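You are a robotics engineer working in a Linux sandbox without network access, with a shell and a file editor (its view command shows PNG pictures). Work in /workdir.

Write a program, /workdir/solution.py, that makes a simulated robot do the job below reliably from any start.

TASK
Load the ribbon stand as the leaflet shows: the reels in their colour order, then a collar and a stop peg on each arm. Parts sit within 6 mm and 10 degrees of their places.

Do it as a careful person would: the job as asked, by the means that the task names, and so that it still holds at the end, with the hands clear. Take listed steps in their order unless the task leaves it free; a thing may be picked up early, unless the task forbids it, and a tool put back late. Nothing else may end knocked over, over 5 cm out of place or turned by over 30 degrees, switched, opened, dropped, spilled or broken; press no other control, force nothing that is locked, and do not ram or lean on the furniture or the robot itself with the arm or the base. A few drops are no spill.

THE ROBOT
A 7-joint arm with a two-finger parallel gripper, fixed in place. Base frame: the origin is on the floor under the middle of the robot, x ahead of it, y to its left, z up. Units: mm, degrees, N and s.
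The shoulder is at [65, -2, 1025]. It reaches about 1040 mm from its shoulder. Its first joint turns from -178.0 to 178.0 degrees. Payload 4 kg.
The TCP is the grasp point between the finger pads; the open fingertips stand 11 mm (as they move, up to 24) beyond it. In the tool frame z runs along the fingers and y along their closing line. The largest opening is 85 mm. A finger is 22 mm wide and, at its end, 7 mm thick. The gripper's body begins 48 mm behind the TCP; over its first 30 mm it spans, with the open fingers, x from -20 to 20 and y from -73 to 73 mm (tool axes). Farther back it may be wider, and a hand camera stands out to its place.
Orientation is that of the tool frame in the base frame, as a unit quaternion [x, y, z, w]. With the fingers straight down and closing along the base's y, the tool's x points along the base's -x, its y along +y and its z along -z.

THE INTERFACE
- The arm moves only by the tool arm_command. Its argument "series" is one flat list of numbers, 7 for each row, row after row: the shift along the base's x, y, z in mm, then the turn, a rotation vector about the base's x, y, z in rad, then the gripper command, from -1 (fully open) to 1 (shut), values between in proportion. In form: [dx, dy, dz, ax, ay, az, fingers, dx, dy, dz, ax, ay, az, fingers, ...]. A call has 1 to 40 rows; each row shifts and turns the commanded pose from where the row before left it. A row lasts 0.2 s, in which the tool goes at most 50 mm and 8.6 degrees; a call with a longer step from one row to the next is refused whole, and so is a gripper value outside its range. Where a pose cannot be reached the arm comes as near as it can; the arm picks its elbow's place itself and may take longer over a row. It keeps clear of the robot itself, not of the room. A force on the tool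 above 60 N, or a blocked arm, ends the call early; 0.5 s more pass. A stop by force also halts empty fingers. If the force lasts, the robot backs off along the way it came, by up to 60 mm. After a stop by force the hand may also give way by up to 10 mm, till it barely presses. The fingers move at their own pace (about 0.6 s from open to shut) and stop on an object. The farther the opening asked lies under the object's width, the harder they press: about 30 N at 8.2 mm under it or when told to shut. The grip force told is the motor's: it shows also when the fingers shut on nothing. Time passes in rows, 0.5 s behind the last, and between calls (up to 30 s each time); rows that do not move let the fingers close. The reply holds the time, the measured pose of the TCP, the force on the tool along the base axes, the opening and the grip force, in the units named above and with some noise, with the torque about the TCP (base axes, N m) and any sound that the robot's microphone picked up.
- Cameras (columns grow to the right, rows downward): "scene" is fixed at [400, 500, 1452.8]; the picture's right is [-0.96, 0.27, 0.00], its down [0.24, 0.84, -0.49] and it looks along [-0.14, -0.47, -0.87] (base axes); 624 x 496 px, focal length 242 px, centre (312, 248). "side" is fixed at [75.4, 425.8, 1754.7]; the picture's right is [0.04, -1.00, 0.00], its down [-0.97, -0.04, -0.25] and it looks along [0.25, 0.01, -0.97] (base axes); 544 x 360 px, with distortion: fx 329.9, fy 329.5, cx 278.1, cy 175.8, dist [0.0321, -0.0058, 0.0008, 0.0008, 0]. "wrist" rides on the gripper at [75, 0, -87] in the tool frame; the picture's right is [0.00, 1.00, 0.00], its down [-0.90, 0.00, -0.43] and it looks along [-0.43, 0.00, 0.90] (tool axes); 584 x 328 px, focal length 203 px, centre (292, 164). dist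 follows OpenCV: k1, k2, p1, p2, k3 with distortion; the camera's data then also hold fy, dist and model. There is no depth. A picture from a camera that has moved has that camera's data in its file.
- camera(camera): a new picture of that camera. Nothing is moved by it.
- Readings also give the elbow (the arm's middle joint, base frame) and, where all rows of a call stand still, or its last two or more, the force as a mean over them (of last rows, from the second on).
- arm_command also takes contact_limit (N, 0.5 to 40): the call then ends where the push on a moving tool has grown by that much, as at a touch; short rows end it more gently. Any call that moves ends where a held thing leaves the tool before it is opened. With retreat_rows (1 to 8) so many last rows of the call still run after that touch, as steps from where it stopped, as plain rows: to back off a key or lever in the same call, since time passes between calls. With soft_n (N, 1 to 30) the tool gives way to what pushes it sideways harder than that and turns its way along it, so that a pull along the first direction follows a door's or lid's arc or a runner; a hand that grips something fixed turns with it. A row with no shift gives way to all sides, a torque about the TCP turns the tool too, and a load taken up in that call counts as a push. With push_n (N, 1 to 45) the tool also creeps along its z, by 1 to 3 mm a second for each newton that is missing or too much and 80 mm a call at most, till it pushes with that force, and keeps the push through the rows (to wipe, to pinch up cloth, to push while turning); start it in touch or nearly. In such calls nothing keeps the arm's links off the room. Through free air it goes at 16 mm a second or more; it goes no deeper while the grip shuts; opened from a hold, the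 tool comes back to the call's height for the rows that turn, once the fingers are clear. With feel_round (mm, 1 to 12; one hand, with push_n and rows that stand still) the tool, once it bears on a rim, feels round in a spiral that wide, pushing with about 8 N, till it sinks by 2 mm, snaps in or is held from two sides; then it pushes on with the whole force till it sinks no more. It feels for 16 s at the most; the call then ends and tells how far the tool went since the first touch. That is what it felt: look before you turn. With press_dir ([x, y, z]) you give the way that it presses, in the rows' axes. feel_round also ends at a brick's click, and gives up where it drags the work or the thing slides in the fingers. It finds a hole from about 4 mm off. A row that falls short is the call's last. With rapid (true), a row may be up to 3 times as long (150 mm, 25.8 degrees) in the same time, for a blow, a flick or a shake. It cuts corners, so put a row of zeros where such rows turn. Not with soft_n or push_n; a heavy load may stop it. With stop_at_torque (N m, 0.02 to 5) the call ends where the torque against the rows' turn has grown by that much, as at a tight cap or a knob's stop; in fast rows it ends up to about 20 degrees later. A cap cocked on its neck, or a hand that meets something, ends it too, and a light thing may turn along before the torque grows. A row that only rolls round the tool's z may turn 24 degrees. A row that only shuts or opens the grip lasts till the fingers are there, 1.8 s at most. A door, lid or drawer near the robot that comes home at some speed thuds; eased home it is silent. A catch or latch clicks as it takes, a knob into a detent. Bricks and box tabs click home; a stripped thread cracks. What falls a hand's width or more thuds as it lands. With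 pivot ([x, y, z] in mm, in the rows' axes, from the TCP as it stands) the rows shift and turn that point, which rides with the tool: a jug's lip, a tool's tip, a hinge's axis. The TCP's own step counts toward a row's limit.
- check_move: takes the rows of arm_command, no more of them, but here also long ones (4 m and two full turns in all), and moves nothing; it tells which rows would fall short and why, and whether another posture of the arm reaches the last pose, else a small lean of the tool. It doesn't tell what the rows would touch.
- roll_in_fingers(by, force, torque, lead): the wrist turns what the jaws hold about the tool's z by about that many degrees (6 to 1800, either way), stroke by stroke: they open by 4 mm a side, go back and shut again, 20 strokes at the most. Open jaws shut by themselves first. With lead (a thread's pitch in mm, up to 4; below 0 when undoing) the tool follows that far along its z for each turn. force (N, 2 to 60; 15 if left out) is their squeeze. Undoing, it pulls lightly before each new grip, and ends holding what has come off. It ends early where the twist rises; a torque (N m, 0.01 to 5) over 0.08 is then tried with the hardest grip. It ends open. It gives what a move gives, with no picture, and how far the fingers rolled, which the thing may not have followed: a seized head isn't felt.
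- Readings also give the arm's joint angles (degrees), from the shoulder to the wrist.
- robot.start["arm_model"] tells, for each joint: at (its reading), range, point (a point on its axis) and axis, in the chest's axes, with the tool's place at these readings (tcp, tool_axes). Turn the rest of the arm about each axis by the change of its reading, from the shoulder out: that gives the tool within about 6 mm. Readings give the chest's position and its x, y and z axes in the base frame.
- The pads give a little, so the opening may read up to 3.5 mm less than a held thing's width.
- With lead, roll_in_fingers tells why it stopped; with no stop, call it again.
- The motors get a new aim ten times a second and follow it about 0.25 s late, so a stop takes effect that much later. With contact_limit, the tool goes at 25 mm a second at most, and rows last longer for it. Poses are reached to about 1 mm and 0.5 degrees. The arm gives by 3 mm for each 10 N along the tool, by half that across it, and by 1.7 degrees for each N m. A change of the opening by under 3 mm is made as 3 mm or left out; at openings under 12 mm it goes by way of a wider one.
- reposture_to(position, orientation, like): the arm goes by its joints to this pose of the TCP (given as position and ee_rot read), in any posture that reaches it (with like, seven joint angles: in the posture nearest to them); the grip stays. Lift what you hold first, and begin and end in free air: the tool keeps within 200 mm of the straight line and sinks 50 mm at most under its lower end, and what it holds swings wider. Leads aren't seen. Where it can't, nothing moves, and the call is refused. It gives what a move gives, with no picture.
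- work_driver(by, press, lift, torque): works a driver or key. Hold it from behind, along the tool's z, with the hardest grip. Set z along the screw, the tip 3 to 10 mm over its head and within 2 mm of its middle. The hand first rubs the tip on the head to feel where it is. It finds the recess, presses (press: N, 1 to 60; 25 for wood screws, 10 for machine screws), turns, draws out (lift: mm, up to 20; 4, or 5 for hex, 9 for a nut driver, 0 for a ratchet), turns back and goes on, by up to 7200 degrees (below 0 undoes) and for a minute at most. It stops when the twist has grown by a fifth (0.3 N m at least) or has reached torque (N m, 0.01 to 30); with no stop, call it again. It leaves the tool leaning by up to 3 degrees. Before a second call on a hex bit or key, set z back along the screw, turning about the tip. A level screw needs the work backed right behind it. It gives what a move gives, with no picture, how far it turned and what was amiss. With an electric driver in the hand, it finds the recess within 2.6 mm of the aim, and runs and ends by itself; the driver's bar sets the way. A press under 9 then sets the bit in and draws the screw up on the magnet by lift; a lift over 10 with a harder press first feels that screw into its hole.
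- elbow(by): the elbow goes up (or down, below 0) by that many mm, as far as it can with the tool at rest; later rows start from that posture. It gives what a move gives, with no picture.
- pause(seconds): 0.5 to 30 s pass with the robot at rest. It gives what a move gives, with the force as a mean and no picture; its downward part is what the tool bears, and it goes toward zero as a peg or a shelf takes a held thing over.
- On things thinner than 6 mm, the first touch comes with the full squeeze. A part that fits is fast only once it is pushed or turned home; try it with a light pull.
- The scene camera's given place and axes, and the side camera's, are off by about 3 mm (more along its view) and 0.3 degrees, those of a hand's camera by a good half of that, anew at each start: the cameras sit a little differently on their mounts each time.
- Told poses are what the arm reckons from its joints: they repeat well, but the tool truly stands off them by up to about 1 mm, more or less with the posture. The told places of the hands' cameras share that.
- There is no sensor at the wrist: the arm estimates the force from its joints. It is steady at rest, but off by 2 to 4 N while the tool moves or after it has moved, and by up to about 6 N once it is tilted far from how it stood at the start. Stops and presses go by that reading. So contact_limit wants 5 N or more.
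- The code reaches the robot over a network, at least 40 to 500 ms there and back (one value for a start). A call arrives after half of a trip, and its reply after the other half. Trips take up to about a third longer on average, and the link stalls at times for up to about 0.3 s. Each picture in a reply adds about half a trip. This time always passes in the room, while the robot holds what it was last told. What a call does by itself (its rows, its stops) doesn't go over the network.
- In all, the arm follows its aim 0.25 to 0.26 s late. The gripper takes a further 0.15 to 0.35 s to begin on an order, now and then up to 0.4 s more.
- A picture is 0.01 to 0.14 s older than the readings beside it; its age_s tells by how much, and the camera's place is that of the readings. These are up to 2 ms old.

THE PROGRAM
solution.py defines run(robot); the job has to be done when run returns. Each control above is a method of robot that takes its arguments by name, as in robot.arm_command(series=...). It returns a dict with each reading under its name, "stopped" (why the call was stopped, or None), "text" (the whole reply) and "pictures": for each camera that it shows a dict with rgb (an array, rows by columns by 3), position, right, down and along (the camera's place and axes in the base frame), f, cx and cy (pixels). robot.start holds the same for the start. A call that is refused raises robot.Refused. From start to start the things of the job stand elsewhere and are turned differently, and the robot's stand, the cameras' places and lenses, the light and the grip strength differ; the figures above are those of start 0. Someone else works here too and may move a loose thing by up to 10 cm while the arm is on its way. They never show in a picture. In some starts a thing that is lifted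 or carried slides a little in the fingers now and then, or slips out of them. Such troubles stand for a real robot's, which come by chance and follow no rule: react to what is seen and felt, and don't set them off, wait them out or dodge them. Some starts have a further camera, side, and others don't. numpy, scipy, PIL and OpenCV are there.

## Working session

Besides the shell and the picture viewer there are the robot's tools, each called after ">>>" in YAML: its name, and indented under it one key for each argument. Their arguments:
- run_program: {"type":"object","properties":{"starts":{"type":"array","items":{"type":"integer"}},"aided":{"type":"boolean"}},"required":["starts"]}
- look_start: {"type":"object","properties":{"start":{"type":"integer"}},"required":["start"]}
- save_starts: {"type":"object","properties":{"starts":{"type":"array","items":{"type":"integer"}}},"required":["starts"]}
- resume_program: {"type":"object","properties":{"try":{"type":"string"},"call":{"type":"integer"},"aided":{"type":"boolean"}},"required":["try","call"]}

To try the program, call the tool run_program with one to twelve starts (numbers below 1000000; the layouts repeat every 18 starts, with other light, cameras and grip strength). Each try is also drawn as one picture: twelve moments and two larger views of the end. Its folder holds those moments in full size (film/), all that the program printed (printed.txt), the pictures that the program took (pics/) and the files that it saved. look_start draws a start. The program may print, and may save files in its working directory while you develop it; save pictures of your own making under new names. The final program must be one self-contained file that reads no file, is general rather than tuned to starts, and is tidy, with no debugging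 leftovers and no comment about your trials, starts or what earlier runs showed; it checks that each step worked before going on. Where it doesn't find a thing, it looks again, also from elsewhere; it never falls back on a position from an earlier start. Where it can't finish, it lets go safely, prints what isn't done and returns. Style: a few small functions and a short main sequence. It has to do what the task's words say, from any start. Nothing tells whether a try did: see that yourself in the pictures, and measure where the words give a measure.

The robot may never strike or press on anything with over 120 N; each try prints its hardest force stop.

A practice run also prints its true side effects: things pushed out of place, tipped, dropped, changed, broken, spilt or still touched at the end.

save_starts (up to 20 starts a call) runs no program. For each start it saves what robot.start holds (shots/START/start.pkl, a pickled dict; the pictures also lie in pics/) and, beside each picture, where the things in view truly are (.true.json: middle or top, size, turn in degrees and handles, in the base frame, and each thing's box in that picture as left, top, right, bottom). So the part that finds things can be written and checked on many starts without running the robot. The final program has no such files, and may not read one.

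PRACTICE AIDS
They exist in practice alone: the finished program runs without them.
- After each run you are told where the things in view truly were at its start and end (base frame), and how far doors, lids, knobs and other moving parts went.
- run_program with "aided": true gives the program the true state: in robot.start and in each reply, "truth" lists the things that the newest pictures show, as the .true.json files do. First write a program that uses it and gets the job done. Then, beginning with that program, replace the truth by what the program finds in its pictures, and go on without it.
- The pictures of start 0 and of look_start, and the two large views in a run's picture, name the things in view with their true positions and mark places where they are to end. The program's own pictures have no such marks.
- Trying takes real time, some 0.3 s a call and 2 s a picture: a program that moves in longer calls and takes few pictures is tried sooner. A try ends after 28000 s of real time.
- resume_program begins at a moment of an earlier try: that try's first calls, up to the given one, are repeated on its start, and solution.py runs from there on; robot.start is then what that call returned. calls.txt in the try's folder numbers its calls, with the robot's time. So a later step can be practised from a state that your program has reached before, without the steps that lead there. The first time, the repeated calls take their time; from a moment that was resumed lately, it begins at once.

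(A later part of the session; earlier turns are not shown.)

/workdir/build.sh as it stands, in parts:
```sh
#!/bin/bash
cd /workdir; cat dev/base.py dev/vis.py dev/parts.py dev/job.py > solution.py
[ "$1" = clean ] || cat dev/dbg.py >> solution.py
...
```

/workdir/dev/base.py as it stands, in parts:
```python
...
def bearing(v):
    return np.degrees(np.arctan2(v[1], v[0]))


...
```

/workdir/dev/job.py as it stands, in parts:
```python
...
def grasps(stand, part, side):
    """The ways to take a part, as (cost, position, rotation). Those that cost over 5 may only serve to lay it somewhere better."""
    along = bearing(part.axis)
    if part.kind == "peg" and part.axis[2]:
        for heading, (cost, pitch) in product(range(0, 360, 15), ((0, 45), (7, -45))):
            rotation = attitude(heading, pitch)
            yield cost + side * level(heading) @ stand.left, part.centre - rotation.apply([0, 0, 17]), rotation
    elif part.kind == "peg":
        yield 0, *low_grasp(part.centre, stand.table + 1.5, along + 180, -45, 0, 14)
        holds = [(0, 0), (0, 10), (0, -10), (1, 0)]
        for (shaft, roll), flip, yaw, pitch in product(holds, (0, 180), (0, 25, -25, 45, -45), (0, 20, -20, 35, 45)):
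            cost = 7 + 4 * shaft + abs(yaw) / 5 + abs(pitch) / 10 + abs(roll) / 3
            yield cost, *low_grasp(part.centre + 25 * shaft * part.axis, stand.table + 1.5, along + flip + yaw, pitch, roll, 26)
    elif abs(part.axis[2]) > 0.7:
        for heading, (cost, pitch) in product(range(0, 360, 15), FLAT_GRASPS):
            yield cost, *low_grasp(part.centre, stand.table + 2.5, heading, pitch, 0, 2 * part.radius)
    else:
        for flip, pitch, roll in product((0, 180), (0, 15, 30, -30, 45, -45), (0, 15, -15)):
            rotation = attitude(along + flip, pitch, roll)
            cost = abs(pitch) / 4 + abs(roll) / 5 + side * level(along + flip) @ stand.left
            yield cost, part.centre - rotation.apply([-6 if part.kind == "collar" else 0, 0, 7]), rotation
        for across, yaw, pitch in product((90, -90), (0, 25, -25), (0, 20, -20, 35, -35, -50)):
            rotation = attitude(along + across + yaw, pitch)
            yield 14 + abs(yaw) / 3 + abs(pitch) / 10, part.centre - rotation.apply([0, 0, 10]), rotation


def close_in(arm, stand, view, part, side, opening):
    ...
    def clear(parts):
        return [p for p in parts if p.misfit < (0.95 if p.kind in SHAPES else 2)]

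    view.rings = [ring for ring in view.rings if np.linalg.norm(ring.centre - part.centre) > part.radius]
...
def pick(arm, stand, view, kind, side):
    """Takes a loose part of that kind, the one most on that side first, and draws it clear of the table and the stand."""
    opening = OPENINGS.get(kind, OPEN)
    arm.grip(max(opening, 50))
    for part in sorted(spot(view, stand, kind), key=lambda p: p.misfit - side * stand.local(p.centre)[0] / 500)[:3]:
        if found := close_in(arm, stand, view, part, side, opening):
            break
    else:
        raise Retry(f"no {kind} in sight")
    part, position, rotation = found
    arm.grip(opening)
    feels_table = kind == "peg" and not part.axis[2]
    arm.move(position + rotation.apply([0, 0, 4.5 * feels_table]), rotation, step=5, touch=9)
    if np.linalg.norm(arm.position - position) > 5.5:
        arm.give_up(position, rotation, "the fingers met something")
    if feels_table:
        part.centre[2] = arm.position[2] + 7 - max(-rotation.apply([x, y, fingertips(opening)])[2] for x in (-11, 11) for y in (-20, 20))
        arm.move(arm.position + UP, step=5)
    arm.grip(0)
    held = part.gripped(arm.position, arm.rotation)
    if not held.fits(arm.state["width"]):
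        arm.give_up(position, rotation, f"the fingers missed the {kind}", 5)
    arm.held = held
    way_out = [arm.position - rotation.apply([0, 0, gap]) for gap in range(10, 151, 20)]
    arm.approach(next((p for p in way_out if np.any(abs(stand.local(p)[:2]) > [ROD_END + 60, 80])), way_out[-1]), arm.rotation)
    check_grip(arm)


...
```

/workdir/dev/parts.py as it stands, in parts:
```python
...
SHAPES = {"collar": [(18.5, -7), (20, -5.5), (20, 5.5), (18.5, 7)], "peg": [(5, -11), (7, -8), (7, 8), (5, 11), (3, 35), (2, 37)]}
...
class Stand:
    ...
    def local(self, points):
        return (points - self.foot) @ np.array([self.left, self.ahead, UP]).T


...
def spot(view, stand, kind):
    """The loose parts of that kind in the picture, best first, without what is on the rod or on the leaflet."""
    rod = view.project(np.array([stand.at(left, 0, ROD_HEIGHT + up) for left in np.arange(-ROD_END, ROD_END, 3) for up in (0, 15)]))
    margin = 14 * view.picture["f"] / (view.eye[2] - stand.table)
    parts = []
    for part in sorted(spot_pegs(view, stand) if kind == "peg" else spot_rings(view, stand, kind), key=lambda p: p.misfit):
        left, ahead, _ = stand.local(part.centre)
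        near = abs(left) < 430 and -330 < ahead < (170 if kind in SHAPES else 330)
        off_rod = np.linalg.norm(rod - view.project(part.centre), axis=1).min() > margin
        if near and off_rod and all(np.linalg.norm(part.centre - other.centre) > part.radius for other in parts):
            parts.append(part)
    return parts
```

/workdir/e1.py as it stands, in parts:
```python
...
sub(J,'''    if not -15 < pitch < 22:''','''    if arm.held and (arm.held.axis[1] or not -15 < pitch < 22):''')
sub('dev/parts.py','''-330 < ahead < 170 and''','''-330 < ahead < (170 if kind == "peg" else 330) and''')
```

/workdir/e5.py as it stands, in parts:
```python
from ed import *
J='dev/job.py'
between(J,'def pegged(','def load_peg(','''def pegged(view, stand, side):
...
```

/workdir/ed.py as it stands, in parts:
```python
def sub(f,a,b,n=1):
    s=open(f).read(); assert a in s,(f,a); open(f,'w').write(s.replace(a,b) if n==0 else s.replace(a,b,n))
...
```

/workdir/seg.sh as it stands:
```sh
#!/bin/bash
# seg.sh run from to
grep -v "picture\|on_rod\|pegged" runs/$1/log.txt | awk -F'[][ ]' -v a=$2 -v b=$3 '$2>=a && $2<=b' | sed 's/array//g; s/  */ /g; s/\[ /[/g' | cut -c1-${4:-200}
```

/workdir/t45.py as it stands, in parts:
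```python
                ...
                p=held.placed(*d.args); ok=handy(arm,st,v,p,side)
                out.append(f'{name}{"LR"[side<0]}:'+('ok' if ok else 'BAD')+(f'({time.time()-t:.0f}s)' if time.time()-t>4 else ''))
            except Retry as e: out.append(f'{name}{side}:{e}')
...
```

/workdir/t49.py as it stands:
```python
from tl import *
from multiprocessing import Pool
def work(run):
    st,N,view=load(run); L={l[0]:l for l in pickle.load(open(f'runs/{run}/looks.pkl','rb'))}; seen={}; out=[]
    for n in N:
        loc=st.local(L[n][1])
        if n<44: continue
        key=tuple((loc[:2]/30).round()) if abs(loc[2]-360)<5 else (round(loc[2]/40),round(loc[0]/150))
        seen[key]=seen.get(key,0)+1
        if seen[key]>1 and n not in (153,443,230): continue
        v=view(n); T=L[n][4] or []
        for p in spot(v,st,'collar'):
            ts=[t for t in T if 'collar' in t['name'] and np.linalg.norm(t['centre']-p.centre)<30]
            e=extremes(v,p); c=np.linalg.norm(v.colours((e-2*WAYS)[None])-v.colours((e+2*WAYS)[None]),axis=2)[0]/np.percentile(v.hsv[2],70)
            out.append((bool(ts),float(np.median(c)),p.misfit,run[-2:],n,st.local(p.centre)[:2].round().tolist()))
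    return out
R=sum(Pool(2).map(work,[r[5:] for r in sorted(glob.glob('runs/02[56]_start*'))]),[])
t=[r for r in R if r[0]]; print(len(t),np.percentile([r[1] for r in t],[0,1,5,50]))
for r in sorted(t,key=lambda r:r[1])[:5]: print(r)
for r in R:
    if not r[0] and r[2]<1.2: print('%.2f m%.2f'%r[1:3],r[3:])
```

```bash
cd /workdir && python3 - <<'E'
from ed import *
sub('dev/job.py','''    along = bearing(part.axis)
    if part.kind == "peg" and part.axis[2]:''','''    along, upright = bearing(part.axis), abs(part.axis[2]) > 0.7
    if part.kind == "peg" and upright:''')
sub('dev/job.py','''    elif abs(part.axis[2]) > 0.7:
        for heading, (cost, pitch) in product(range(0, 360, 15), FLAT''','''    elif upright:
        for heading, (cost, pitch) in product(range(0, 360, 15), FLAT''')
sub('t45.py','''('ok' if ok else 'BAD')''','''('ok' if ok else 'BAD')+(str(st.local(p.centre)[:2].round().astype(int).tolist()+[int(bearing(p.axis))]).replace(' ','') if name=='peg' else '')''')
E
timeout 570 python3 t45.py
```

```text
0 022_start54 pegL:ok[100,-90,0] pegR:ok[-180,-65,89] peg+L:ok peg+R:ok p45L:ok p45R:ok flatL:ok flatR:ok faceL:ok faceR:ok
1 022_start55 pegL:ok[180,-65,0] pegR:ok[-180,-65,75] peg+L:ok peg+R:ok p45L:BAD(6s) p45R:BAD(6s) flatL:ok flatR:ok faceL:ok faceR:ok
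2 023_start56 pegL:ok[180,-65,0] pegR:ok[-180,-90,89] peg+L:ok peg+R:ok p45L:BAD(6s) p45R:BAD(6s) flatL:ok flatR:ok faceL:ok faceR:ok
3 023_start57 pegL:ok[180,-65,0] pegR:ok[-180,-65,89] peg+L:ok peg+R:ok p45L:BAD(7s) p45R:BAD(7s) flatL:ok flatR:ok faceL:ok faceR:ok
4 022_start58 pegL:ok[180,-90,0] pegR:ok[-180,-90,75] peg+L:ok peg+R:ok p45L:BAD(7s) p45R:BAD(7s) flatL:ok flatR:ok faceL:ok faceR:ok
5 023_start59 pegL:ok[180,-90,0] pegR:ok[-180,-65,89] peg+L:ok peg+R:ok p45L:BAD(7s) p45R:BAD(7s) flatL:ok flatR:ok faceL:ok faceR:ok
6 024_start60 pegL:ok[100,-90,-30] pegR:ok[-180,-90,89] peg+L:ok(5s) peg+R:ok p45L:ok p45R:ok flatL:ok flatR:ok faceL:ok faceR:ok
7 024_start61 pegL:ok[180,-65,0] pegR:ok[-180,-90,75] peg+L:ok peg+R:ok p45L:BAD(7s) p45R:BAD(7s) flatL:ok flatR:ok faceL:ok faceR:ok
8 024_start62 pegL:ok[180,-90,-30] pegR:ok[-180,-90,75] peg+L:ok peg+R:ok p45L:ok p45R:ok flatL:ok flatR:ok faceL:ok faceR:ok
9 024_start63 pegL:ok[180,-90,0] pegR:ok[-180,-90,89] peg+L:ok peg+R:ok p45L:BAD(6s) p45R:BAD(6s) flatL:ok flatR:ok faceL:ok faceR:ok
10 024_start64 pegL:ok[140,-90,0] pegR:ok[-180,-65,89] peg+L:ok peg+R:ok p45L:BAD(6s) p45R:BAD(6s) flatL:ok flatR:ok faceL:ok faceR:ok
11 024_start65 pegL:ok[180,-90,0] pegR:ok[-180,-90,75] peg+L:ok peg+R:ok p45L:ok p45R:ok flatL:ok flatR:ok faceL:ok faceR:ok
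12 024_start66 pegL:ok[180,-65,0] pegR:ok[-180,-90,75] peg+L:ok peg+R:ok p45L:BAD(6s) p45R:BAD(5s) flatL:ok flatR:ok faceL:ok faceR:ok
13 024_start67 pegL:ok[180,-65,0] pegR:ok[-180,-90,75] peg+L:ok peg+R:ok p45L:BAD(6s) p45R:BAD(6s) flatL:ok flatR:ok faceL:ok faceR:ok
14 024_start68 pegL:ok[100,-90,-15] pegR:ok[-180,-90,89] peg+L:ok(4s) peg+R:ok p45L:ok p45R:ok flatL:ok flatR:ok faceL:ok faceR:ok
15 024_start69 pegL:ok[180,-90,0] pegR:ok[-180,-90,89] peg+L:ok peg+R:ok p45L:BAD(6s) p45R:BAD(6s) flatL:ok flatR:ok faceL:ok faceR:ok
16 023_start52 pegL:ok[180,-90,0] pegR:ok[-180,-65,75] peg+L:ok peg+R:ok p45L:BAD(6s) p45R:BAD(7s) flatL:ok flatR:ok faceL:ok faceR:ok
17 024_start71 pegL:ok[180,-65,0] pegR:ok[-180,-65,89] peg+L:ok peg+R:ok p45L:BAD(6s) p45R:BAD(6s) flatL:ok flatR:ok faceL:ok faceR:ok
```

```bash
cd /workdir && cat show.py; grep -n "RETRY\|NEW PLACE\|OVERLOOK\|spot purple" runs/027_start86/log.txt | tail -62 | head -34 | cut -c1-150
```

```text
# show.py run n1 n2 ... : wrist pictures side by side
from tl import *
st,N,view=load(sys.argv[1]); ims=[]
for a in sys.argv[2:]:
    n=max(k for k in N if k<=int(a)); im=cv2.imread(view(n).file); cv2.putText(im,str(n),(4,16),0,0.6,(0,255,255)); ims.append(im)
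if len(ims)%2: ims.append(ims[0]*0)
cv2.imwrite('v/a.png',np.vstack([np.hstack(ims[i:i+2]) for i in range(0,len(ims),2)]))
169:[237 423s] RETRY no purple in sight at [-280.3 -131.   359.4] w 85.0
171:[241 427s] OVERLOOK 5
175:[244 435s]   spot purple eye 467 
176:[244 435s] RETRY no purple in sight at [ 279.9 -130.7  359.5] w 85.0
178:[248 439s] OVERLOOK 6
182:[251 446s]   spot purple eye 466 [-90.8  28.4  13. ] ax 0/1 m0.73 err [-0.   0.1  0.8]
184:[254 455s]   spot purple eye 138 [-92.4  27.6  13. ] ax 0/1 m0.24 err [-1.7 -0.7  0.8]
186:[256 459s]   spot purple eye 80 [-93.5  27.7  13. ] ax 0/1 m0.28 err [-2.7 -0.6  0.8]
190:[258 464s] RETRY the fingers met something at [-106.    24.7   30.5] w 85.0
192:[262 468s] OVERLOOK 7
196:[266 479s]   spot purple eye 467 
197:[266 479s] RETRY no purple in sight at [199.4 -11.1 359.4] w 85.0
199:[270 483s] OVERLOOK 8
203:[273 488s]   spot purple eye 466 [-86.    4.7  31. ] ax 83/0 m1.45 err [  4.7 -23.6  18.8]
205:[276 496s]   spot purple eye 151 [-92.   26.7  13. ] ax 0/1 m0.17 err [-1.3 -1.6  0.8]
207:[280 507s]   spot purple eye 137 [-92.7  27.7  13. ] ax 0/1 m0.30 err [-2.  -0.6  0.8]
209:[282 511s]   spot purple eye 81 [-93.5  27.6  13. ] ax 0/1 m0.25 err [-2.8 -0.7  0.8]
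213:[284 515s] RETRY the fingers met something at [-105.4   24.7   30.6] w 85.0
215:[288 519s] OVERLOOK 9
219:[292 533s]   spot purple eye 467 [-91.1  11.8  31. ] ax 53/0 m1.03 err [ -0.3 -16.5  18.8]
221:[295 542s]   spot purple eye 244 [-91.3  27.4  13. ] ax 0/1 m0.45 err [-0.6 -0.9  0.8]
223:[300 559s]   spot purple eye 137 [-93.   27.6  13. ] ax 0/1 m0.25 err [-2.3 -0.7  0.8]
225:[302 563s]   spot purple eye 82 [-93.1  27.4  13. ] ax 0/1 m0.20 err [-2.3 -0.9  0.8]
229:[304 568s] RETRY the fingers met something at [-105.3   26.    30.3] w 85.0
231:[308 572s] OVERLOOK 10
235:[312 584s]   spot purple eye 467 
236:[312 584s] RETRY no purple in sight at [ 170.1 -231.2  359.5] w 85.0
238:[316 588s] OVERLOOK 11
242:[319 593s]   spot purple eye 466 
243:[319 593s] RETRY no purple in sight at [  -0.4 -150.9  359.3] w 85.0
245:[323 596s] OVERLOOK 12
249:[326 602s]   spot purple eye 467 
250:[326 602s] RETRY no purple in sight at [-279.8 -131.1  359.4] w 85.0
252:[330 606s] OVERLOOK 13
```

```bash
cd /workdir && ./seg.sh 027_start86 254 260 190; ./seg.sh 027_start86 281 286 190; python3 show.py 027_start86 251 254 256 273
```

```text
[254 455s] spot purple eye 138 [-92.4 27.6 13. ] ax 0/1 m0.24 err [-1.7 -0.7 0.8]
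[256 459s] spot purple eye 80 [-93.5 27.7 13. ] ax 0/1 m0.28 err [-2.7 -0.6 0.8]
[256 459s] close_in (([-98.7, 26.3, 23.4]), ([120., 0., 135.]))
[258 460s] arm_command STOP stopped in row 14: touch [0.2, 1.8, 2.9] w 85.0
[258 464s] guarded: short by [-7.3 -1.6 7.1]
[258 464s] RETRY the fingers met something at [-106. 24.7 30.5] w 85.0
[259 465s] release at [-106. 24.9 30.6] [0.2, 2.4, 2.4]
[282 511s] spot purple eye 81 [-93.5 27.6 13. ] ax 0/1 m0.25 err [-2.8 -0.7 0.8]
[282 511s] close_in (([-98.7, 26.2, 23.4]), ([120., 0., 135.]))
[284 512s] arm_command STOP stopped in row 14: touch [1.1, 1.8, 3.9] w 85.0
[284 515s] guarded: short by [-6.7 -1.5 7.2]
[284 515s] RETRY the fingers met something at [-105.4 24.7 30.6] w 85.0
[285 516s] release at [-105.3 23.5 30.7] [0.1, 2.3, 2.7]
```

View /workdir/v/a.png

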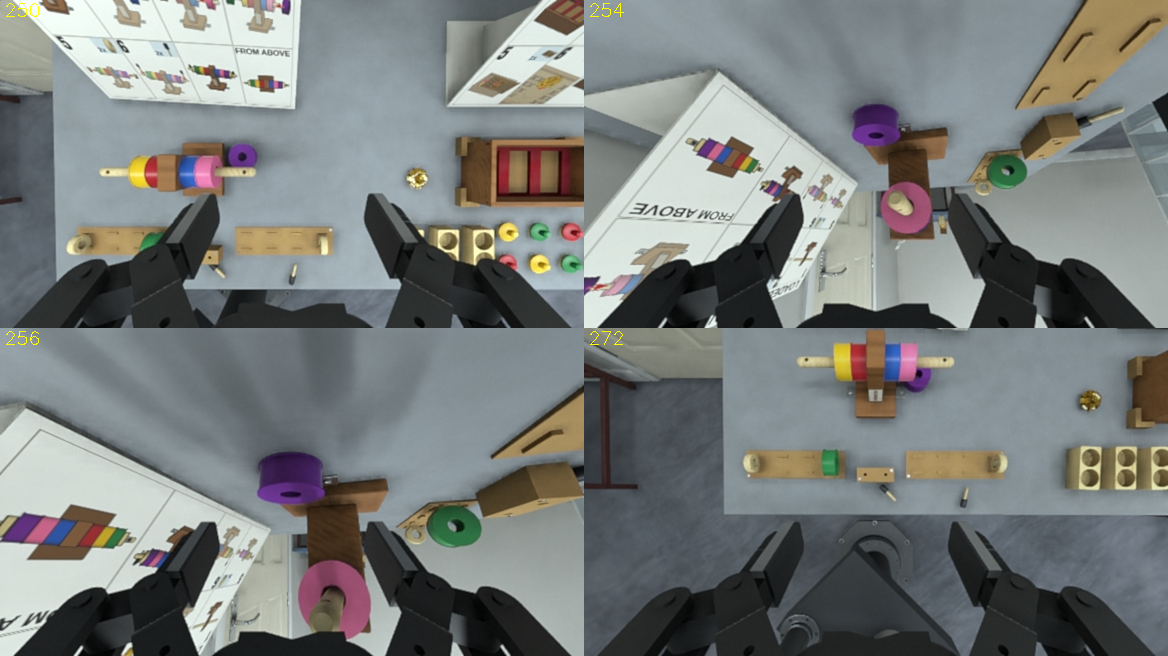

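```bash
cd /workdir && python3 - <<'E'
from ed import *
sub('dev/job.py','''    if np.linalg.norm(arm.position - position) > 5.5:
''','''    if np.linalg.norm(arm.position - position) > (12 if part.axis[2] > 0.7 else 5.5):
''')
sub('dev/parts.py','(170 if kind in SHAPES else 330)','(170 if kind == "peg" else 330)')
sub('dev/job.py','''        return [p for p in parts if p.misfit < (0.95 if p.kind in SHAPES else 2)]
''','''        return [p for p in parts if p.misfit < (0.95 if p.kind in SHAPES else 2) and np.linalg.norm(p.centre - part.centre) < 150]
''')
sub('t49.py',"runs/02[56]_start*","runs/02[567]_start*")
sub('t49.py',"if not r[0] and r[2]<1.2:","if not r[0] and r[2]<1.2 and r[5][1]>60:")
sub('t49.py',"n,st.local(p.centre)[:2].round().tolist()))","n,st.local(p.centre)[:2].round().tolist(),int(loc[2])))")
E
./build.sh fault; timeout 570 python3 t49.py
```

```text
366 [0.26 0.29 0.36 0.53]
(True, 0.2560265362262726, np.float64(1.7160638591195483), '86', 210, [293.0, -176.0], 82)
(True, 0.2589039206504822, np.float64(0.4918306430637601), '78', 328, [269.0, -166.0], 177)
(True, 0.2799284756183624, np.float64(0.43074764944422594), '81', 307, [-180.0, -65.0], 98)
(True, 0.28809115290641785, np.float64(1.8295388352681323), '81', 53, [-274.0, -186.0], 187)
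(True, 0.2971172332763672, np.float64(0.31752401192337737), '85', 331, [183.0, 177.0], 359)
0.32 m0.91 ('70', 182, [415.0, 298.0], 176)
0.46 m0.44 ('70', 241, [6.0, 281.0], 177)
0.22 m1.15 ('72', 375, [354.0, 156.0], 174)
0.78 m1.19 ('75', 425, [-38.0, 295.0], 187)
0.84 m0.44 ('75', 512, [-67.0, 325.0], 166)
0.66 m1.15 ('74', 198, [162.0, 299.0], 82)
0.60 m0.49 ('81', 108, [130.0, 230.0], 177)
0.21 m1.14 ('81', 584, [255.0, 282.0], 359)
0.80 m0.46 ('77', 103, [182.0, 244.0], 129)
0.79 m0.36 ('77', 109, [161.0, 243.0], 177)
0.65 m0.34 ('81', 288, [133.0, 241.0], 177)
0.70 m1.11 ('81', 338, [116.0, 286.0], 178)
```

>>> run_program:
  starts: [77,80,85,86,81,87]
  aided: true

```text
start 77: the program ran to its end; ended at 944 s after 483 calls; force stops 0; side effects: none; picture: runs/028_start77/film.png
truly, at the start (base frame, mm): narrow ribbon reel middle [297.0, 429.0, 763.0], turned 130.0 degrees; narrow ribbon reel middle [513.0, 212.0, 763.0], turned 130.0 degrees; narrow ribbon reel middle [338.0, 387.0, 763.0], turned 130.0 degrees; narrow ribbon reel middle [554.0, 171.0, 763.0], turned 130.0 degrees; narrow ribbon reel middle [256.0, 470.0, 763.0], turned 130.0 degrees; narrow ribbon reel middle [472.0, 253.0, 763.0], turned 130.0 degrees; wooden collar middle [215.0, 511.0, 754.0], turned -49.0 degrees; stop peg middle [256.0, 373.0, 737.0], turned -36.0 degrees; wooden collar middle [595.0, 130.0, 754.0], turned -49.0 degrees; stop peg middle [738.0, 183.0, 737.0], turned 58.0 degrees
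truly, at the end (base frame, mm): narrow ribbon reel middle [502.0, 457.0, 838.0], turned 45.0 degrees; narrow ribbon reel middle [484.0, 475.0, 838.0], turned 45.0 degrees; narrow ribbon reel middle [465.0, 494.0, 838.0], turned 45.0 degrees; narrow ribbon reel middle [542.0, 417.0, 838.0], turned 45.0 degrees; narrow ribbon reel middle [560.0, 399.0, 838.0], turned 45.0 degrees; narrow ribbon reel middle [578.0, 380.0, 838.0], turned 45.0 degrees; wooden collar middle [451.0, 508.0, 838.0], turned 45.0 degrees; stop peg middle [606.0, 354.0, 844.0], turned -169.0 degrees; wooden collar middle [593.0, 366.0, 838.0], turned 45.0 degrees; stop peg middle [438.0, 520.0, 844.0], turned -125.0 degrees
truly, parts that move: light switch rocker turns from -7 (shut) to 7 (open) degrees: 7 at the start, 7 to 7 on the way, 7 at the end

start 80: the program ran to its end; ended at 1959 s after 957 calls; force stops 0; side effects: none; picture: runs/028_start80/film.png
truly, at the start (base frame, mm): narrow ribbon reel middle [262.0, 322.0, 763.0], turned 130.0 degrees; narrow ribbon reel middle [478.0, 106.0, 763.0], turned 130.0 degrees; narrow ribbon reel middle [303.0, 281.0, 763.0], turned 130.0 degrees; narrow ribbon reel middle [519.0, 65.0, 763.0], turned 130.0 degrees; narrow ribbon reel middle [221.0, 363.0, 763.0], turned 130.0 degrees; narrow ribbon reel middle [437.0, 147.0, 763.0], turned 130.0 degrees; wooden collar middle [180.0, 404.0, 754.0], turned -49.0 degrees; stop peg middle [382.0, 275.0, 737.0], turned 85.0 degrees; wooden collar middle [560.0, 24.0, 754.0], turned -49.0 degrees; stop peg middle [498.0, -34.0, 737.0], turned -159.0 degrees; waxed holder block middle [688.0, -118.0, 746.0], turned 43.0 degrees
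truly, at the end (base frame, mm): narrow ribbon reel middle [467.0, 351.0, 838.0], turned 45.0 degrees; narrow ribbon reel middle [448.0, 369.0, 838.0], turned 45.0 degrees; narrow ribbon reel middle [430.0, 387.0, 838.0], turned 45.0 degrees; narrow ribbon reel middle [506.0, 311.0, 838.0], turned 45.0 degrees; narrow ribbon reel middle [525.0, 292.0, 838.0], turned 45.0 degrees; narrow ribbon reel middle [543.0, 274.0, 838.0], turned 45.0 degrees; wooden collar middle [416.0, 402.0, 838.0], turned 45.0 degrees; stop peg middle [570.0, 247.0, 844.0], turned -146.0 degrees; wooden collar middle [558.0, 260.0, 838.0], turned -135.0 degrees; stop peg middle [455.0, 407.0, 737.0], turned 113.0 degrees; leaflet middle [689.0, 398.0, 863.0], turned -46.0 degrees; stick-on rosette middle [815.0, -26.0, 740.0], turned -45.0 degrees; waxed holder block middle [688.0, -118.0, 746.0], turned 43.0 degrees; waxed holder block middle [742.0, -173.0, 746.0], turned 45.0 degrees
truly, parts that move: light switch rocker turns from -7 (shut) to 7 (open) degrees: 7 at the start, 7 to 7 on the way, 7 at the end
Stopped: no peg in sight
Not done: peg on the left arm

start 85: the program ran to its end; ended at 1410 s after 689 calls; force stops 0; side effects: none; picture: runs/028_start85/film.png
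truly, at the start (base frame, mm): narrow ribbon reel middle [332.0, 464.0, 763.0], turned 130.0 degrees; narrow ribbon reel middle [549.0, 247.0, 763.0], turned 130.0 degrees; narrow ribbon reel middle [373.0, 423.0, 763.0], turned 130.0 degrees; narrow ribbon reel middle [590.0, 206.0, 763.0], turned 130.0 degrees; narrow ribbon reel middle [291.0, 505.0, 763.0], turned 130.0 degrees; narrow ribbon reel middle [508.0, 288.0, 763.0], turned 130.0 degrees; wooden collar middle [250.0, 546.0, 754.0], turned -49.0 degrees; stop peg middle [515.0, 166.0, 737.0], turned -62.0 degrees; wooden collar middle [631.0, 165.0, 754.0], turned -49.0 degrees; stop peg middle [511.0, 366.0, 737.0], turned 132.0 degrees
truly, at the end (base frame, mm): narrow ribbon reel middle [537.0, 492.0, 838.0], turned -135.0 degrees; narrow ribbon reel middle [519.0, 510.0, 838.0], turned 45.0 degrees; narrow ribbon reel middle [501.0, 529.0, 838.0], turned 45.0 degrees; narrow ribbon reel middle [577.0, 452.0, 838.0], turned 45.0 degrees; narrow ribbon reel middle [595.0, 434.0, 838.0], turned 45.0 degrees; narrow ribbon reel middle [614.0, 416.0, 838.0], turned 45.0 degrees; wooden collar middle [486.0, 543.0, 838.0], turned 45.0 degrees; stop peg middle [640.0, 389.0, 844.0], turned -166.0 degrees; wooden collar middle [628.0, 402.0, 838.0], turned 45.0 degrees; stop peg middle [474.0, 555.0, 844.0], turned 56.0 degrees
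truly, parts that move: light switch rocker turns from -7 (shut) to 7 (open) degrees: 7 at the start, 7 to 7 on the way, 7 at the end

start 86: the program ran to its end; ended at 1498 s after 775 calls; force stops 0; side effects: none; picture: runs/028_start86/film.png
truly, at the start (base frame, mm): narrow ribbon reel middle [226.0, 429.0, 763.0], turned 130.0 degrees; narrow ribbon reel middle [443.0, 212.0, 763.0], turned 130.0 degrees; narrow ribbon reel middle [267.0, 387.0, 763.0], turned 130.0 degrees; narrow ribbon reel middle [484.0, 171.0, 763.0], turned 130.0 degrees; narrow ribbon reel middle [185.0, 470.0, 763.0], turned 130.0 degrees; narrow ribbon reel middle [402.0, 253.0, 763.0], turned 130.0 degrees; wooden collar middle [144.0, 511.0, 754.0], turned -49.0 degrees; stop peg middle [309.0, 254.0, 737.0], turned -180.0 degrees; wooden collar middle [525.0, 130.0, 754.0], turned -49.0 degrees; stop peg middle [425.0, 124.0, 737.0], turned -58.0 degrees
truly, at the end (base frame, mm): narrow ribbon reel middle [431.0, 457.0, 838.0], turned 45.0 degrees; narrow ribbon reel middle [413.0, 475.0, 838.0], turned 45.0 degrees; narrow ribbon reel middle [391.0, 496.0, 838.0], turned -134.0 degrees; narrow ribbon reel middle [471.0, 417.0, 838.0], turned 45.0 degrees; narrow ribbon reel middle [489.0, 399.0, 838.0], turned 45.0 degrees; narrow ribbon reel middle [508.0, 380.0, 838.0], turned 45.0 degrees; wooden collar middle [377.0, 511.0, 838.0], turned 45.0 degrees; stop peg middle [367.0, 521.0, 844.0], turned 102.0 degrees; wooden collar middle [522.0, 366.0, 838.0], turned 45.0 degrees; stop peg middle [534.0, 353.0, 844.0], turned 169.0 degrees
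truly, parts that move: light switch rocker turns from -7 (shut) to 7 (open) degrees: 7 at the start, 7 to 7 on the way, 7 at the end

start 81: the program ran to its end; ended at 1887 s after 917 calls; force stops 0; side effects: none; picture: runs/028_start81/film.png
truly, at the start (base frame, mm): narrow ribbon reel middle [297.0, 499.0, 763.0], turned 130.0 degrees; narrow ribbon reel middle [513.0, 283.0, 763.0], turned 130.0 degrees; narrow ribbon reel middle [338.0, 458.0, 763.0], turned 130.0 degrees; narrow ribbon reel middle [554.0, 242.0, 763.0], turned 130.0 degrees; narrow ribbon reel middle [256.0, 540.0, 763.0], turned 130.0 degrees; narrow ribbon reel middle [472.0, 324.0, 763.0], turned 130.0 degrees; wooden collar middle [215.0, 581.0, 754.0], turned -49.0 degrees; stop peg middle [380.0, 568.0, 737.0], turned 108.0 degrees; wooden collar middle [595.0, 201.0, 754.0], turned -49.0 degrees; stop peg middle [197.0, 488.0, 737.0], turned -152.0 degrees
truly, at the end (base frame, mm): narrow ribbon reel middle [501.0, 529.0, 838.0], turned -135.0 degrees; narrow ribbon reel middle [480.0, 549.0, 838.0], turned 44.0 degrees; narrow ribbon reel middle [462.0, 568.0, 838.0], turned 45.0 degrees; narrow ribbon reel middle [541.0, 488.0, 838.0], turned 45.0 degrees; narrow ribbon reel middle [560.0, 469.0, 838.0], turned 45.0 degrees; narrow ribbon reel middle [578.0, 451.0, 838.0], turned 45.0 degrees; wooden collar middle [593.0, 437.0, 838.0], turned 45.0 degrees; stop peg middle [605.0, 424.0, 844.0], turned 148.0 degrees; wooden collar middle [448.0, 582.0, 838.0], turned -135.0 degrees; stop peg middle [438.0, 591.0, 844.0], turned -101.0 degrees
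truly, parts that move: light switch rocker turns from -7 (shut) to 7 (open) degrees: 7 at the start, 7 to 7 on the way, 7 at the end

start 87: the program ran to its end; ended at 1864 s after 920 calls; force stops 0; side effects: none; picture: runs/028_start87/film.png
truly, at the start (base frame, mm): narrow ribbon reel middle [297.0, 499.0, 763.0], turned 130.0 degrees; narrow ribbon reel middle [513.0, 283.0, 763.0], turned 130.0 degrees; narrow ribbon reel middle [338.0, 458.0, 763.0], turned 130.0 degrees; narrow ribbon reel middle [554.0, 242.0, 763.0], turned 130.0 degrees; narrow ribbon reel middle [256.0, 540.0, 763.0], turned 130.0 degrees; narrow ribbon reel middle [472.0, 324.0, 763.0], turned 130.0 degrees; wooden collar middle [215.0, 581.0, 754.0], turned -49.0 degrees; stop peg middle [367.0, 535.0, 737.0], turned -49.0 degrees; wooden collar middle [595.0, 201.0, 754.0], turned -49.0 degrees; stop peg middle [240.0, 652.0, 737.0], turned 71.0 degrees
truly, at the end (base frame, mm): narrow ribbon reel middle [502.0, 528.0, 838.0], turned -135.0 degrees; narrow ribbon reel middle [484.0, 546.0, 838.0], turned 45.0 degrees; narrow ribbon reel middle [465.0, 565.0, 838.0], turned 45.0 degrees; narrow ribbon reel middle [542.0, 488.0, 838.0], turned 45.0 degrees; narrow ribbon reel middle [560.0, 469.0, 838.0], turned 44.0 degrees; narrow ribbon reel middle [578.0, 451.0, 838.0], turned 44.0 degrees; wooden collar middle [593.0, 437.0, 838.0], turned 45.0 degrees; stop peg middle [367.0, 535.0, 737.0], turned -49.0 degrees; wooden collar middle [401.0, 408.0, 750.0], turned 180.0 degrees; stop peg middle [240.0, 652.0, 737.0], turned 71.0 degrees; leaflet middle [716.0, 676.0, 863.0], turned -31.0 degrees
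truly, parts that move: light switch rocker turns from -7 (shut) to 7 (open) degrees: 7 at the start, 7 to 7 on the way, 7 at the end
Stopped: the fingers met something
Not done: collar on the left arm
Not done: peg on the right arm
Not done: peg on the left arm
```

```bash
cd /workdir && for s in 81 86; do grep -n "RETRY" runs/028_start$s/log.txt | sed 's/stopped in row [0-9]*: //' | cut -c1-120 | awk '{k=$0; sub(/^.*s\] /,"",k); sub(/ at .*/,"",k); if(k==p && k ~ /in sight/){c++} else {if(c)print "   (x" c " more)"; c=0; print}; p=k}' | tail -22; tail -12 runs/028_start$s/log.txt; done
```

```text
120:[172 321s] RETRY dropped at [180.3  23.6 118.2] w 0.0
170:[251 474s] RETRY-DROP yellow [167.3 -10.6 118.8] 53.239903829120045
171:[254 478s] RETRY dropped at [167.1  21.1 118.6] w 0.0
186:[272 515s] RETRY the yellow needs another grasp at [201.7  11.2  31.1] w 58.4
260:[380 738s] RETRY-DROP collar [-161.4   -9.9  118.4] 50.092085827715294
261:[383 743s] RETRY dropped at [-161.6   20.1  118.1] w 0.0
279:[406 797s] RETRY the collar needs another grasp at [-196.1   -1.6  116.4] w 39.6
302:[435 863s] RETRY the collar needs another grasp at [-197.   -73.5   32.6] w 40.3
322:[464 930s] RETRY the collar needs another grasp at [-237.2  -99.8   33.3] w 39.9
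345:[494 1005s] RETRY the held thing left the tool; the commanded pose is now the measured one at [-194.6  -94.5   62.4]
360:[512 1049s] RETRY the collar needs another grasp at [-156.7 -102.    32. ] w 39.9
383:[544 1118s] RETRY the held thing left the tool; the commanded pose is now the measured one at [-194.   -42.1   60.6]
418:[598 1238s] RETRY the collar needs another grasp at [-165.9  -83.4   74.5] w 40.3
463:[660 1386s] RETRY the peg needs another grasp at [155.5 -86.  145.5] w 13.9
513:[745 1548s] RETRY the peg needs another grasp at [ 229.6 -239.6   31.6] w 13.9
537:[781 1631s] RETRY-DROP peg [131.7 -44.5 178.9]
538:[784 1634s] RETRY dropped at [131.7 -43.6 179.2] w 0.0
556:[803 1673s] RETRY the peg needs another grasp at [ 82.1 -82.2 107.2] w 13.5
580:[845 1760s] RETRY-DROP peg [132.3 -82.1 180.8]
581:[848 1764s] RETRY dropped at [132.4 -82.2 180.8] w 0.0
596:[863 1796s] RETRY the fingers met something at [ 97.1 -77.2  58.9] w 26.4
601:[868 1802s] RETRY the force on the tool changed by as much as was asked; the commanded pos at [ 58.7 -94.7 109.9] w 
[917 1886s]   rings [] 0
[917 1886s] END cpu 107
[917 1886s]     narrow ribbon reel [ 30.    1.5 106.8] 90
[917 1886s]     narrow ribbon reel [ 59.    0.8 106.8] 90
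[917 1886s]     narrow ribbon reel [ 85.1   1.4 106.8] 90
[917 1886s]     narrow ribbon reel [-27.3   0.8 106.8] 90
[917 1886s]     narrow ribbon reel [-54.2   0.8 106.8] 90
[917 1886s]     narrow ribbon reel [-79.6   0.8 106.8] 90
[917 1886s]     wooden collar [-100.1    1.5  106.8] 90
[917 1886s]     stop peg [-117.8    0.8  112.8] 5
[917 1886s]     wooden collar [104.9   1.4 106.8] 90
[917 1886s]     stop peg [118.4   0.7 112.8] 5
265:[379 684s] RETRY the collar needs another grasp at [202.9  11.3 131.3] w 40.2
307:[443 814s] RETRY the peg needs another grasp at [-200.1 -253.2   32.2] w 14.0
331:[479 888s] RETRY-DROP peg [-131.5  -14.6  180.1]
332:[482 891s] RETRY dropped at [-131.4  -14.5  180.2] w 0.0
355:[517 960s] RETRY the peg needs another grasp at [ -34.5 -235.9   30.8] w 5.9
387:[568 1061s] RETRY the peg is not home at [124.   -7.5 197.6] w 0.0
395:[580 1088s] RETRY the peg is not home at [123.7  -6.5 196.6] w 0.0
403:[592 1112s] RETRY the peg is not home at [123.5  -6.9 197.1] w 0.0
411:[604 1136s] RETRY the peg is not home at [123.9  -7.5 197.1] w 0.0
419:[616 1165s] RETRY the peg is not home at [123.7  -6.8 196.6] w 0.0
427:[628 1188s] RETRY the peg is not home at [124.1  -7.2 196.9] w 0.0
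435:[640 1214s] RETRY the peg is not home at [123.5  -6.6 197.9] w 0.0
443:[652 1238s] RETRY the peg is not home at [124.   -6.5 196.6] w 0.0
451:[664 1262s] RETRY the peg is not home at [123.9  -7.1 197.1] w 0.0
459:[676 1290s] RETRY the peg is not home at [124.4  -7.1 197.3] w 0.0
467:[688 1314s] RETRY the peg is not home at [123.7  -6.3 196.8] w 0.0
475:[700 1338s] RETRY the peg is not home at [123.4  -7.3 197.2] w 0.0
483:[712 1366s] RETRY the peg is not home at [124.5  -7.3 197.6] w 0.0
491:[724 1390s] RETRY the peg is not home at [124.3  -7.1 196.7] w 0.0
499:[736 1416s] RETRY the peg is not home at [123.8  -6.3 197.2] w 0.0
507:[748 1440s] RETRY the peg is not home at [124.7  -7.3 197. ] w 0.0
515:[760 1463s] RETRY the peg is not home at [124.5  -7.  196.6] w 0.0
[775 1498s]   rings [] 0
[775 1498s] END cpu 77
[775 1498s]     narrow ribbon reel [ 29.5  -0.1 107.1] 90
[775 1498s]     narrow ribbon reel [ 54.9  -0.1 107.1] 90
[775 1498s]     narrow ribbon reel [ 85.4  -0.9 107.1] 90
[775 1498s]     narrow ribbon reel [-27.1   0.  107.1] 90
[775 1498s]     narrow ribbon reel [-52.5   0.1 107.1] 90
[775 1498s]     narrow ribbon reel [-79.4   0.1 107.1] 90
[775 1498s]     wooden collar [105.9  -0.2 107.1] 90
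[775 1498s]     stop peg [120.   -0.2 113.1] 5
[775 1498s]     wooden collar [-99.2   0.2 107.1] 90
[775 1498s]     stop peg [-116.9   -0.5  113.1] 5
```

```bash
cd /workdir && ./seg.sh 028_start86 470 600 170 | grep -v "rings\|before shutting\|spot" | head -80; echo; ./seg.sh 028_start81 700 917 170 | grep -v "rings\|before shutting\|spot\|peg in hand" | head -90
```

```text
[471 870s] picked peg [-9.2 0. 17.5] [0.7 0. 0.7] w 14.0
[471 870s] carry to [-131.3 -14.4 179.6] z [50. 50. -70.7] x [-50. -50. -70.7]
[479 888s] RETRY-DROP peg [-131.5 -14.6 180.1]
[482 891s] RETRY dropped at [-131.4 -14.5 180.2] w 0.0
[483 892s] release at [-131.4 -14.5 180.2] [1.9, 3.7, 3.9]
[487 897s] OVERLOOK 2
[493 915s] guarded: short by [0.6 1.3 4.7]
[495 918s] OVERLOOK 0
[502 938s] guarded: short by [5.9 -0.2 0.9]
[511 951s] close_in (([-36.3, -235.7, 25. ]), ([-90., 0., 180.]))
[513 956s] guarded: short by [1. -0.9 2.2]
[517 960s] picked peg [23.5 0. 16.9] [-1. 0. -0.] w 5.9
[517 960s] insert
[517 960s] RETRY the peg needs another grasp at [-34.5 -235.9 30.8] w 5.9
[518 961s] SET DOWN
[518 961s] carry to [77.3 -83.9 53.8] z [0.3 -0.1 -100. ] x [96.5 -26.1 0.3]
[525 978s] arm_command STOP stopped in row 11: touch [-0.7, -0.8, 2.4] w 5.9
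[525 980s] guarded: short by [0.4 4.4 18.2]
[526 980s] arm_command STOP stopped in row 3: touch [-0.2, 0.4, 2.6] w 5.9
[526 981s] guarded: short by [0.1 -0.3 50. ]
[526 981s] release at [78.3 -83.2 23.1] [-0.2, 0.4, 2.6]
[530 986s] OVERLOOK 1
[531 992s] MOVE SHORT [5.2 6.2 -3.6] [45.7, 33.9, -18.8, 81.3, 10.9, 66.2, 84.3]
[534 996s] NEW PLACE stop peg [88.7 -83.6 6.1] -117.0 90
[541 1014s] close_in (([110.9, -89.7, 26.2]), ([150., 0., -135.]))
[543 1019s] guarded: short by [0.6 0.5 0.9]
[547 1022s] picked peg [-8.4 0. 17.3] [0.7 -0. 0.7] w 13.6
[547 1022s] insert
[547 1022s] carry to [130.7 -12.7 180.2] z [-50. 50. -70.7] x [50. -50. -70.7]
[558 1042s] peg in hand (([2.6, 0.5, 27. ]), 0) est [0.9 0. 26.5] tcp [130.4 -12.6 167.1]
[559 1047s] guarded: short by [0.2 0.3 0.7]
[559 1047s] release at [130.9 -12.4 144.8] [-1.1, 2.4, 2.7]
[567 1056s] arm_command STOP stopped in row 18: touch [0.2, 2.4, 5.3] w 0.0
[567 1060s] guarded: short by [0.2 0.5 15.2]
[568 1061s] RETRY the peg is not home at [124. -7.5 197.6] w 0.0
[569 1062s] release at [124.2 -7.5 197.5] [0.3, 1.7, 3.3]
[573 1067s] OVERLOOK 2
[579 1084s] arm_command STOP stopped in row 18: touch [0.6, 2.3, 4.3] w 0.0
[579 1088s] guarded: short by [0.9 -0.5 15.1]
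[580 1088s] RETRY the peg is not home at [123.7 -6.5 196.6] w 0.0
[581 1090s] release at [123.7 -6.7 197. ] [2.0, 3.0, 3.6]
[585 1094s] OVERLOOK 3
[591 1108s] arm_command STOP stopped in row 18: touch [1.4, 0.5, 3.3] w 0.0
[591 1112s] guarded: short by [0.8 0.1 15.3]
[592 1112s] RETRY the peg is not home at [123.5 -6.9 197.1] w 0.0
[593 1114s] release at [123.7 -7. 196.8] [2.3, 1.7, 2.7]
[597 1118s] OVERLOOK 4

[705 1473s] arm_command STOP stopped in row 12: touch [0.5, -1.5, 0.9] w 13.5
[705 1476s] guarded: short by [-1. 0.5 16.6]
[713 1486s] guarded: short by [0.5 -0.6 -0.6]
[713 1486s] release at [-129.5 -12.5 142.8] [0.6, -1.7, 1.2]
[721 1501s] guarded: short by [-0.7 0.8 4.1]
[723 1504s] OVERLOOK 0
[730 1525s] guarded: short by [5.8 -1.4 -0.1]
[739 1540s] close_in (([229.2, -239.8, 25. ]), ([-60., 0., 180.]))
[741 1545s] guarded: short by [-0.2 0.6 1.9]
[745 1548s] picked peg [-0.3 -0. 17.1] [-1. 0. -0.] w 13.9
[745 1548s] insert
[745 1548s] RETRY the peg needs another grasp at [229.6 -239.6 31.6] w 13.9
[746 1549s] SET DOWN
[746 1549s] carry to [180.2 -90.2 54.1] z [0.1 -0.1 -100. ] x [70.7 -70.7 0.2]
[753 1564s] arm_command STOP stopped in row 11: touch [-0.8, -0.3, 0.2] w 13.9
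[753 1567s] guarded: short by [0.3 0.7 18.3]
[754 1567s] arm_command STOP stopped in row 3: touch [-0.9, -0.5, 0.4] w 13.9
[754 1568s] guarded: short by [0. 0.4 50. ]
[754 1568s] release at [180.3 -89.7 22.9] [-0.9, -0.5, 0.4]
[758 1573s] OVERLOOK 1
[761 1584s] NEW PLACE stop peg [171.4 -77.8 5.8] -90.0 90
[767 1603s] close_in (([187.8, -94.4, 26.2]), ([-180., 0., -135.]))
[769 1609s] guarded: short by [-0.8 0.2 0.5]
[773 1612s] picked peg [-9.6 -0. 17.1] [0.7 -0. 0.7] w 13.5
[773 1612s] carry to [131.4 -43.8 179.1] z [-50. 50. -70.7] x [50. -50. -70.7]
[781 1631s] RETRY-DROP peg [131.7 -44.5 178.9]
[784 1634s] RETRY dropped at [131.7 -43.6 179.2] w 0.0
[785 1636s] release at [131.7 -43.6 179.2] [-0.2, -0.9, -1.6]
[789 1640s] OVERLOOK 2
[791 1646s] NEW PLACE stop peg [108.5 -43.1 5.8] 171.0 90
[797 1662s] close_in (([98.9, -57.5, 26.1]), ([80., 0., 160.]))
[799 1667s] guarded: short by [-0.2 -0.2 2.5]
[803 1673s] picked peg [7.2 0. 18.2] [-0.9 -0. 0.3] w 13.5
[803 1673s] insert
[803 1673s] RETRY the peg needs another grasp at [82.1 -82.2 107.2] w 13.5
[804 1674s] SET DOWN
[804 1674s] carry to [179.7 -64.5 56.6] z [-17. 29.4 -94.1] x [47. -81.5 -34. ]
[816 1696s] arm_command STOP stopped in row 11: touch [0.3, -1.8, 0.9] w 13.5
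[816 1698s] guarded: short by [0. 0.1 18.5]
[817 1698s] arm_command STOP stopped in row 3: touch [0.3, -1.4, 0.7] w 13.5
[817 1700s] guarded: short by [0.5 1.1 49.8]
[817 1700s] release at [180.3 -62.8 25.2] [0.3, -1.4, 0.7]
[821 1704s] OVERLOOK 3
[824 1716s] NEW PLACE stop peg [172.8 -50.9 5.8] 105.0 90
[831 1735s] close_in (([185.2, -70.7, 26.2]), ([-168.4, 0. , -135. ]))
[833 1739s] guarded: short by [0.4 -0.1 0.6]
[837 1743s] picked peg [-8.5 0. 17.7] [0.7 0. 0.7] w 13.5
[837 1743s] carry to [131.2 -82.6 180.3] z [-50. 50. -70.7] x [50. -50. -70.7]
[845 1760s] RETRY-DROP peg [132.3 -82.1 180.8]
[848 1764s] RETRY dropped at [132.4 -82.2 180.8] w 0.0
[849 1765s] release at [132.4 -82.2 180.8] [0.9, -0.5, -0.6]
[853 1770s] OVERLOOK 4
[855 1774s] NEW PLACE stop peg [117.6 -69.3 22.8] -125.0 0
[861 1791s] close_in (([106.3, -74.4, 49. ]), ([120., 0., 135.]))
[863 1792s] arm_command STOP stopped in row 14: touch [-3.1, -4.5, 1.1] w 26.4
[863 1796s] guarded: short by [-9.2 -2.8 9.8]
[863 1796s] RETRY the fingers met something at [97.1 -77.2 58.9] w 26.4
[864 1797s] release at [96.6 -77.2 59.1] [-4.9, -6.5, 2.1]
[867 1800s] OVERLOOK 5
[868 1800s] arm_command STOP stopped in row 1: touch [-2.3, -3.6, 0.6] w 84.8
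[868 1802s] guarded: short by [-2.3 -1.3 -105.1]
[868 1802s] RETRY stopped in row 1: the force on the tool changed by as much as was asked; the commanded pos at [58.7 -94.7 109.9] w 84.8
[869 1803s] release at [58.6 -94.6 109.9] [-2.7, -3.9, -0.2]
[872 1806s] OVERLOOK 6
[881 1829s] close_in (([125.9, -72.9, 49. ]), ([-30., 0., 135.]))
[883 1834s] guarded: short by [0.3 0.6 -0.1]
[886 1838s] picked peg [0.5 -0. 17.8] [0.7 -0. 0.7] w 13.9
[886 1838s] insert
[886 1838s] carry to [126.5 -8.4 186.7] z [-50. 50. -70.7] x [50. -50. -70.7]
[897 1852s] arm_command STOP stopped in row 13: touch [1.1, -2.2, -0.6] w 13.9
[897 1855s] guarded: short by [0.5 0.2 16.7]
[905 1865s] guarded: short by [-0.3 0.9 0.4]
[905 1865s] release at [125.1 -6.4 151.2] [2.8, 1.4, -0.1]
[913 1879s] guarded: short by [-1.1 1. 4.7]
[914 1880s] OVERLOOK 0
[917 1886s] END cpu 107
[917 1886s] narrow ribbon reel [30. 1.5 106.8] 90
[917 1886s] narrow ribbon reel [59. 0.8 106.8] 90
[917 1886s] narrow ribbon reel [85.1 1.4 106.8] 90
[917 1886s] narrow ribbon reel [-27.3 0.8 106.8] 90
[917 1886s] narrow ribbon reel [-54.2 0.8 106.8] 90
[917 1886s] narrow ribbon reel [-79.6 0.8 106.8] 90
[917 1886s] wooden collar [-100.1 1.5 106.8] 90
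[917 1886s] stop peg [-117.8 0.8 112.8] 5
[917 1886s] wooden collar [104.9 1.4 106.8] 90
[917 1886s] stop peg [118.4 0.7 112.8] 5
```

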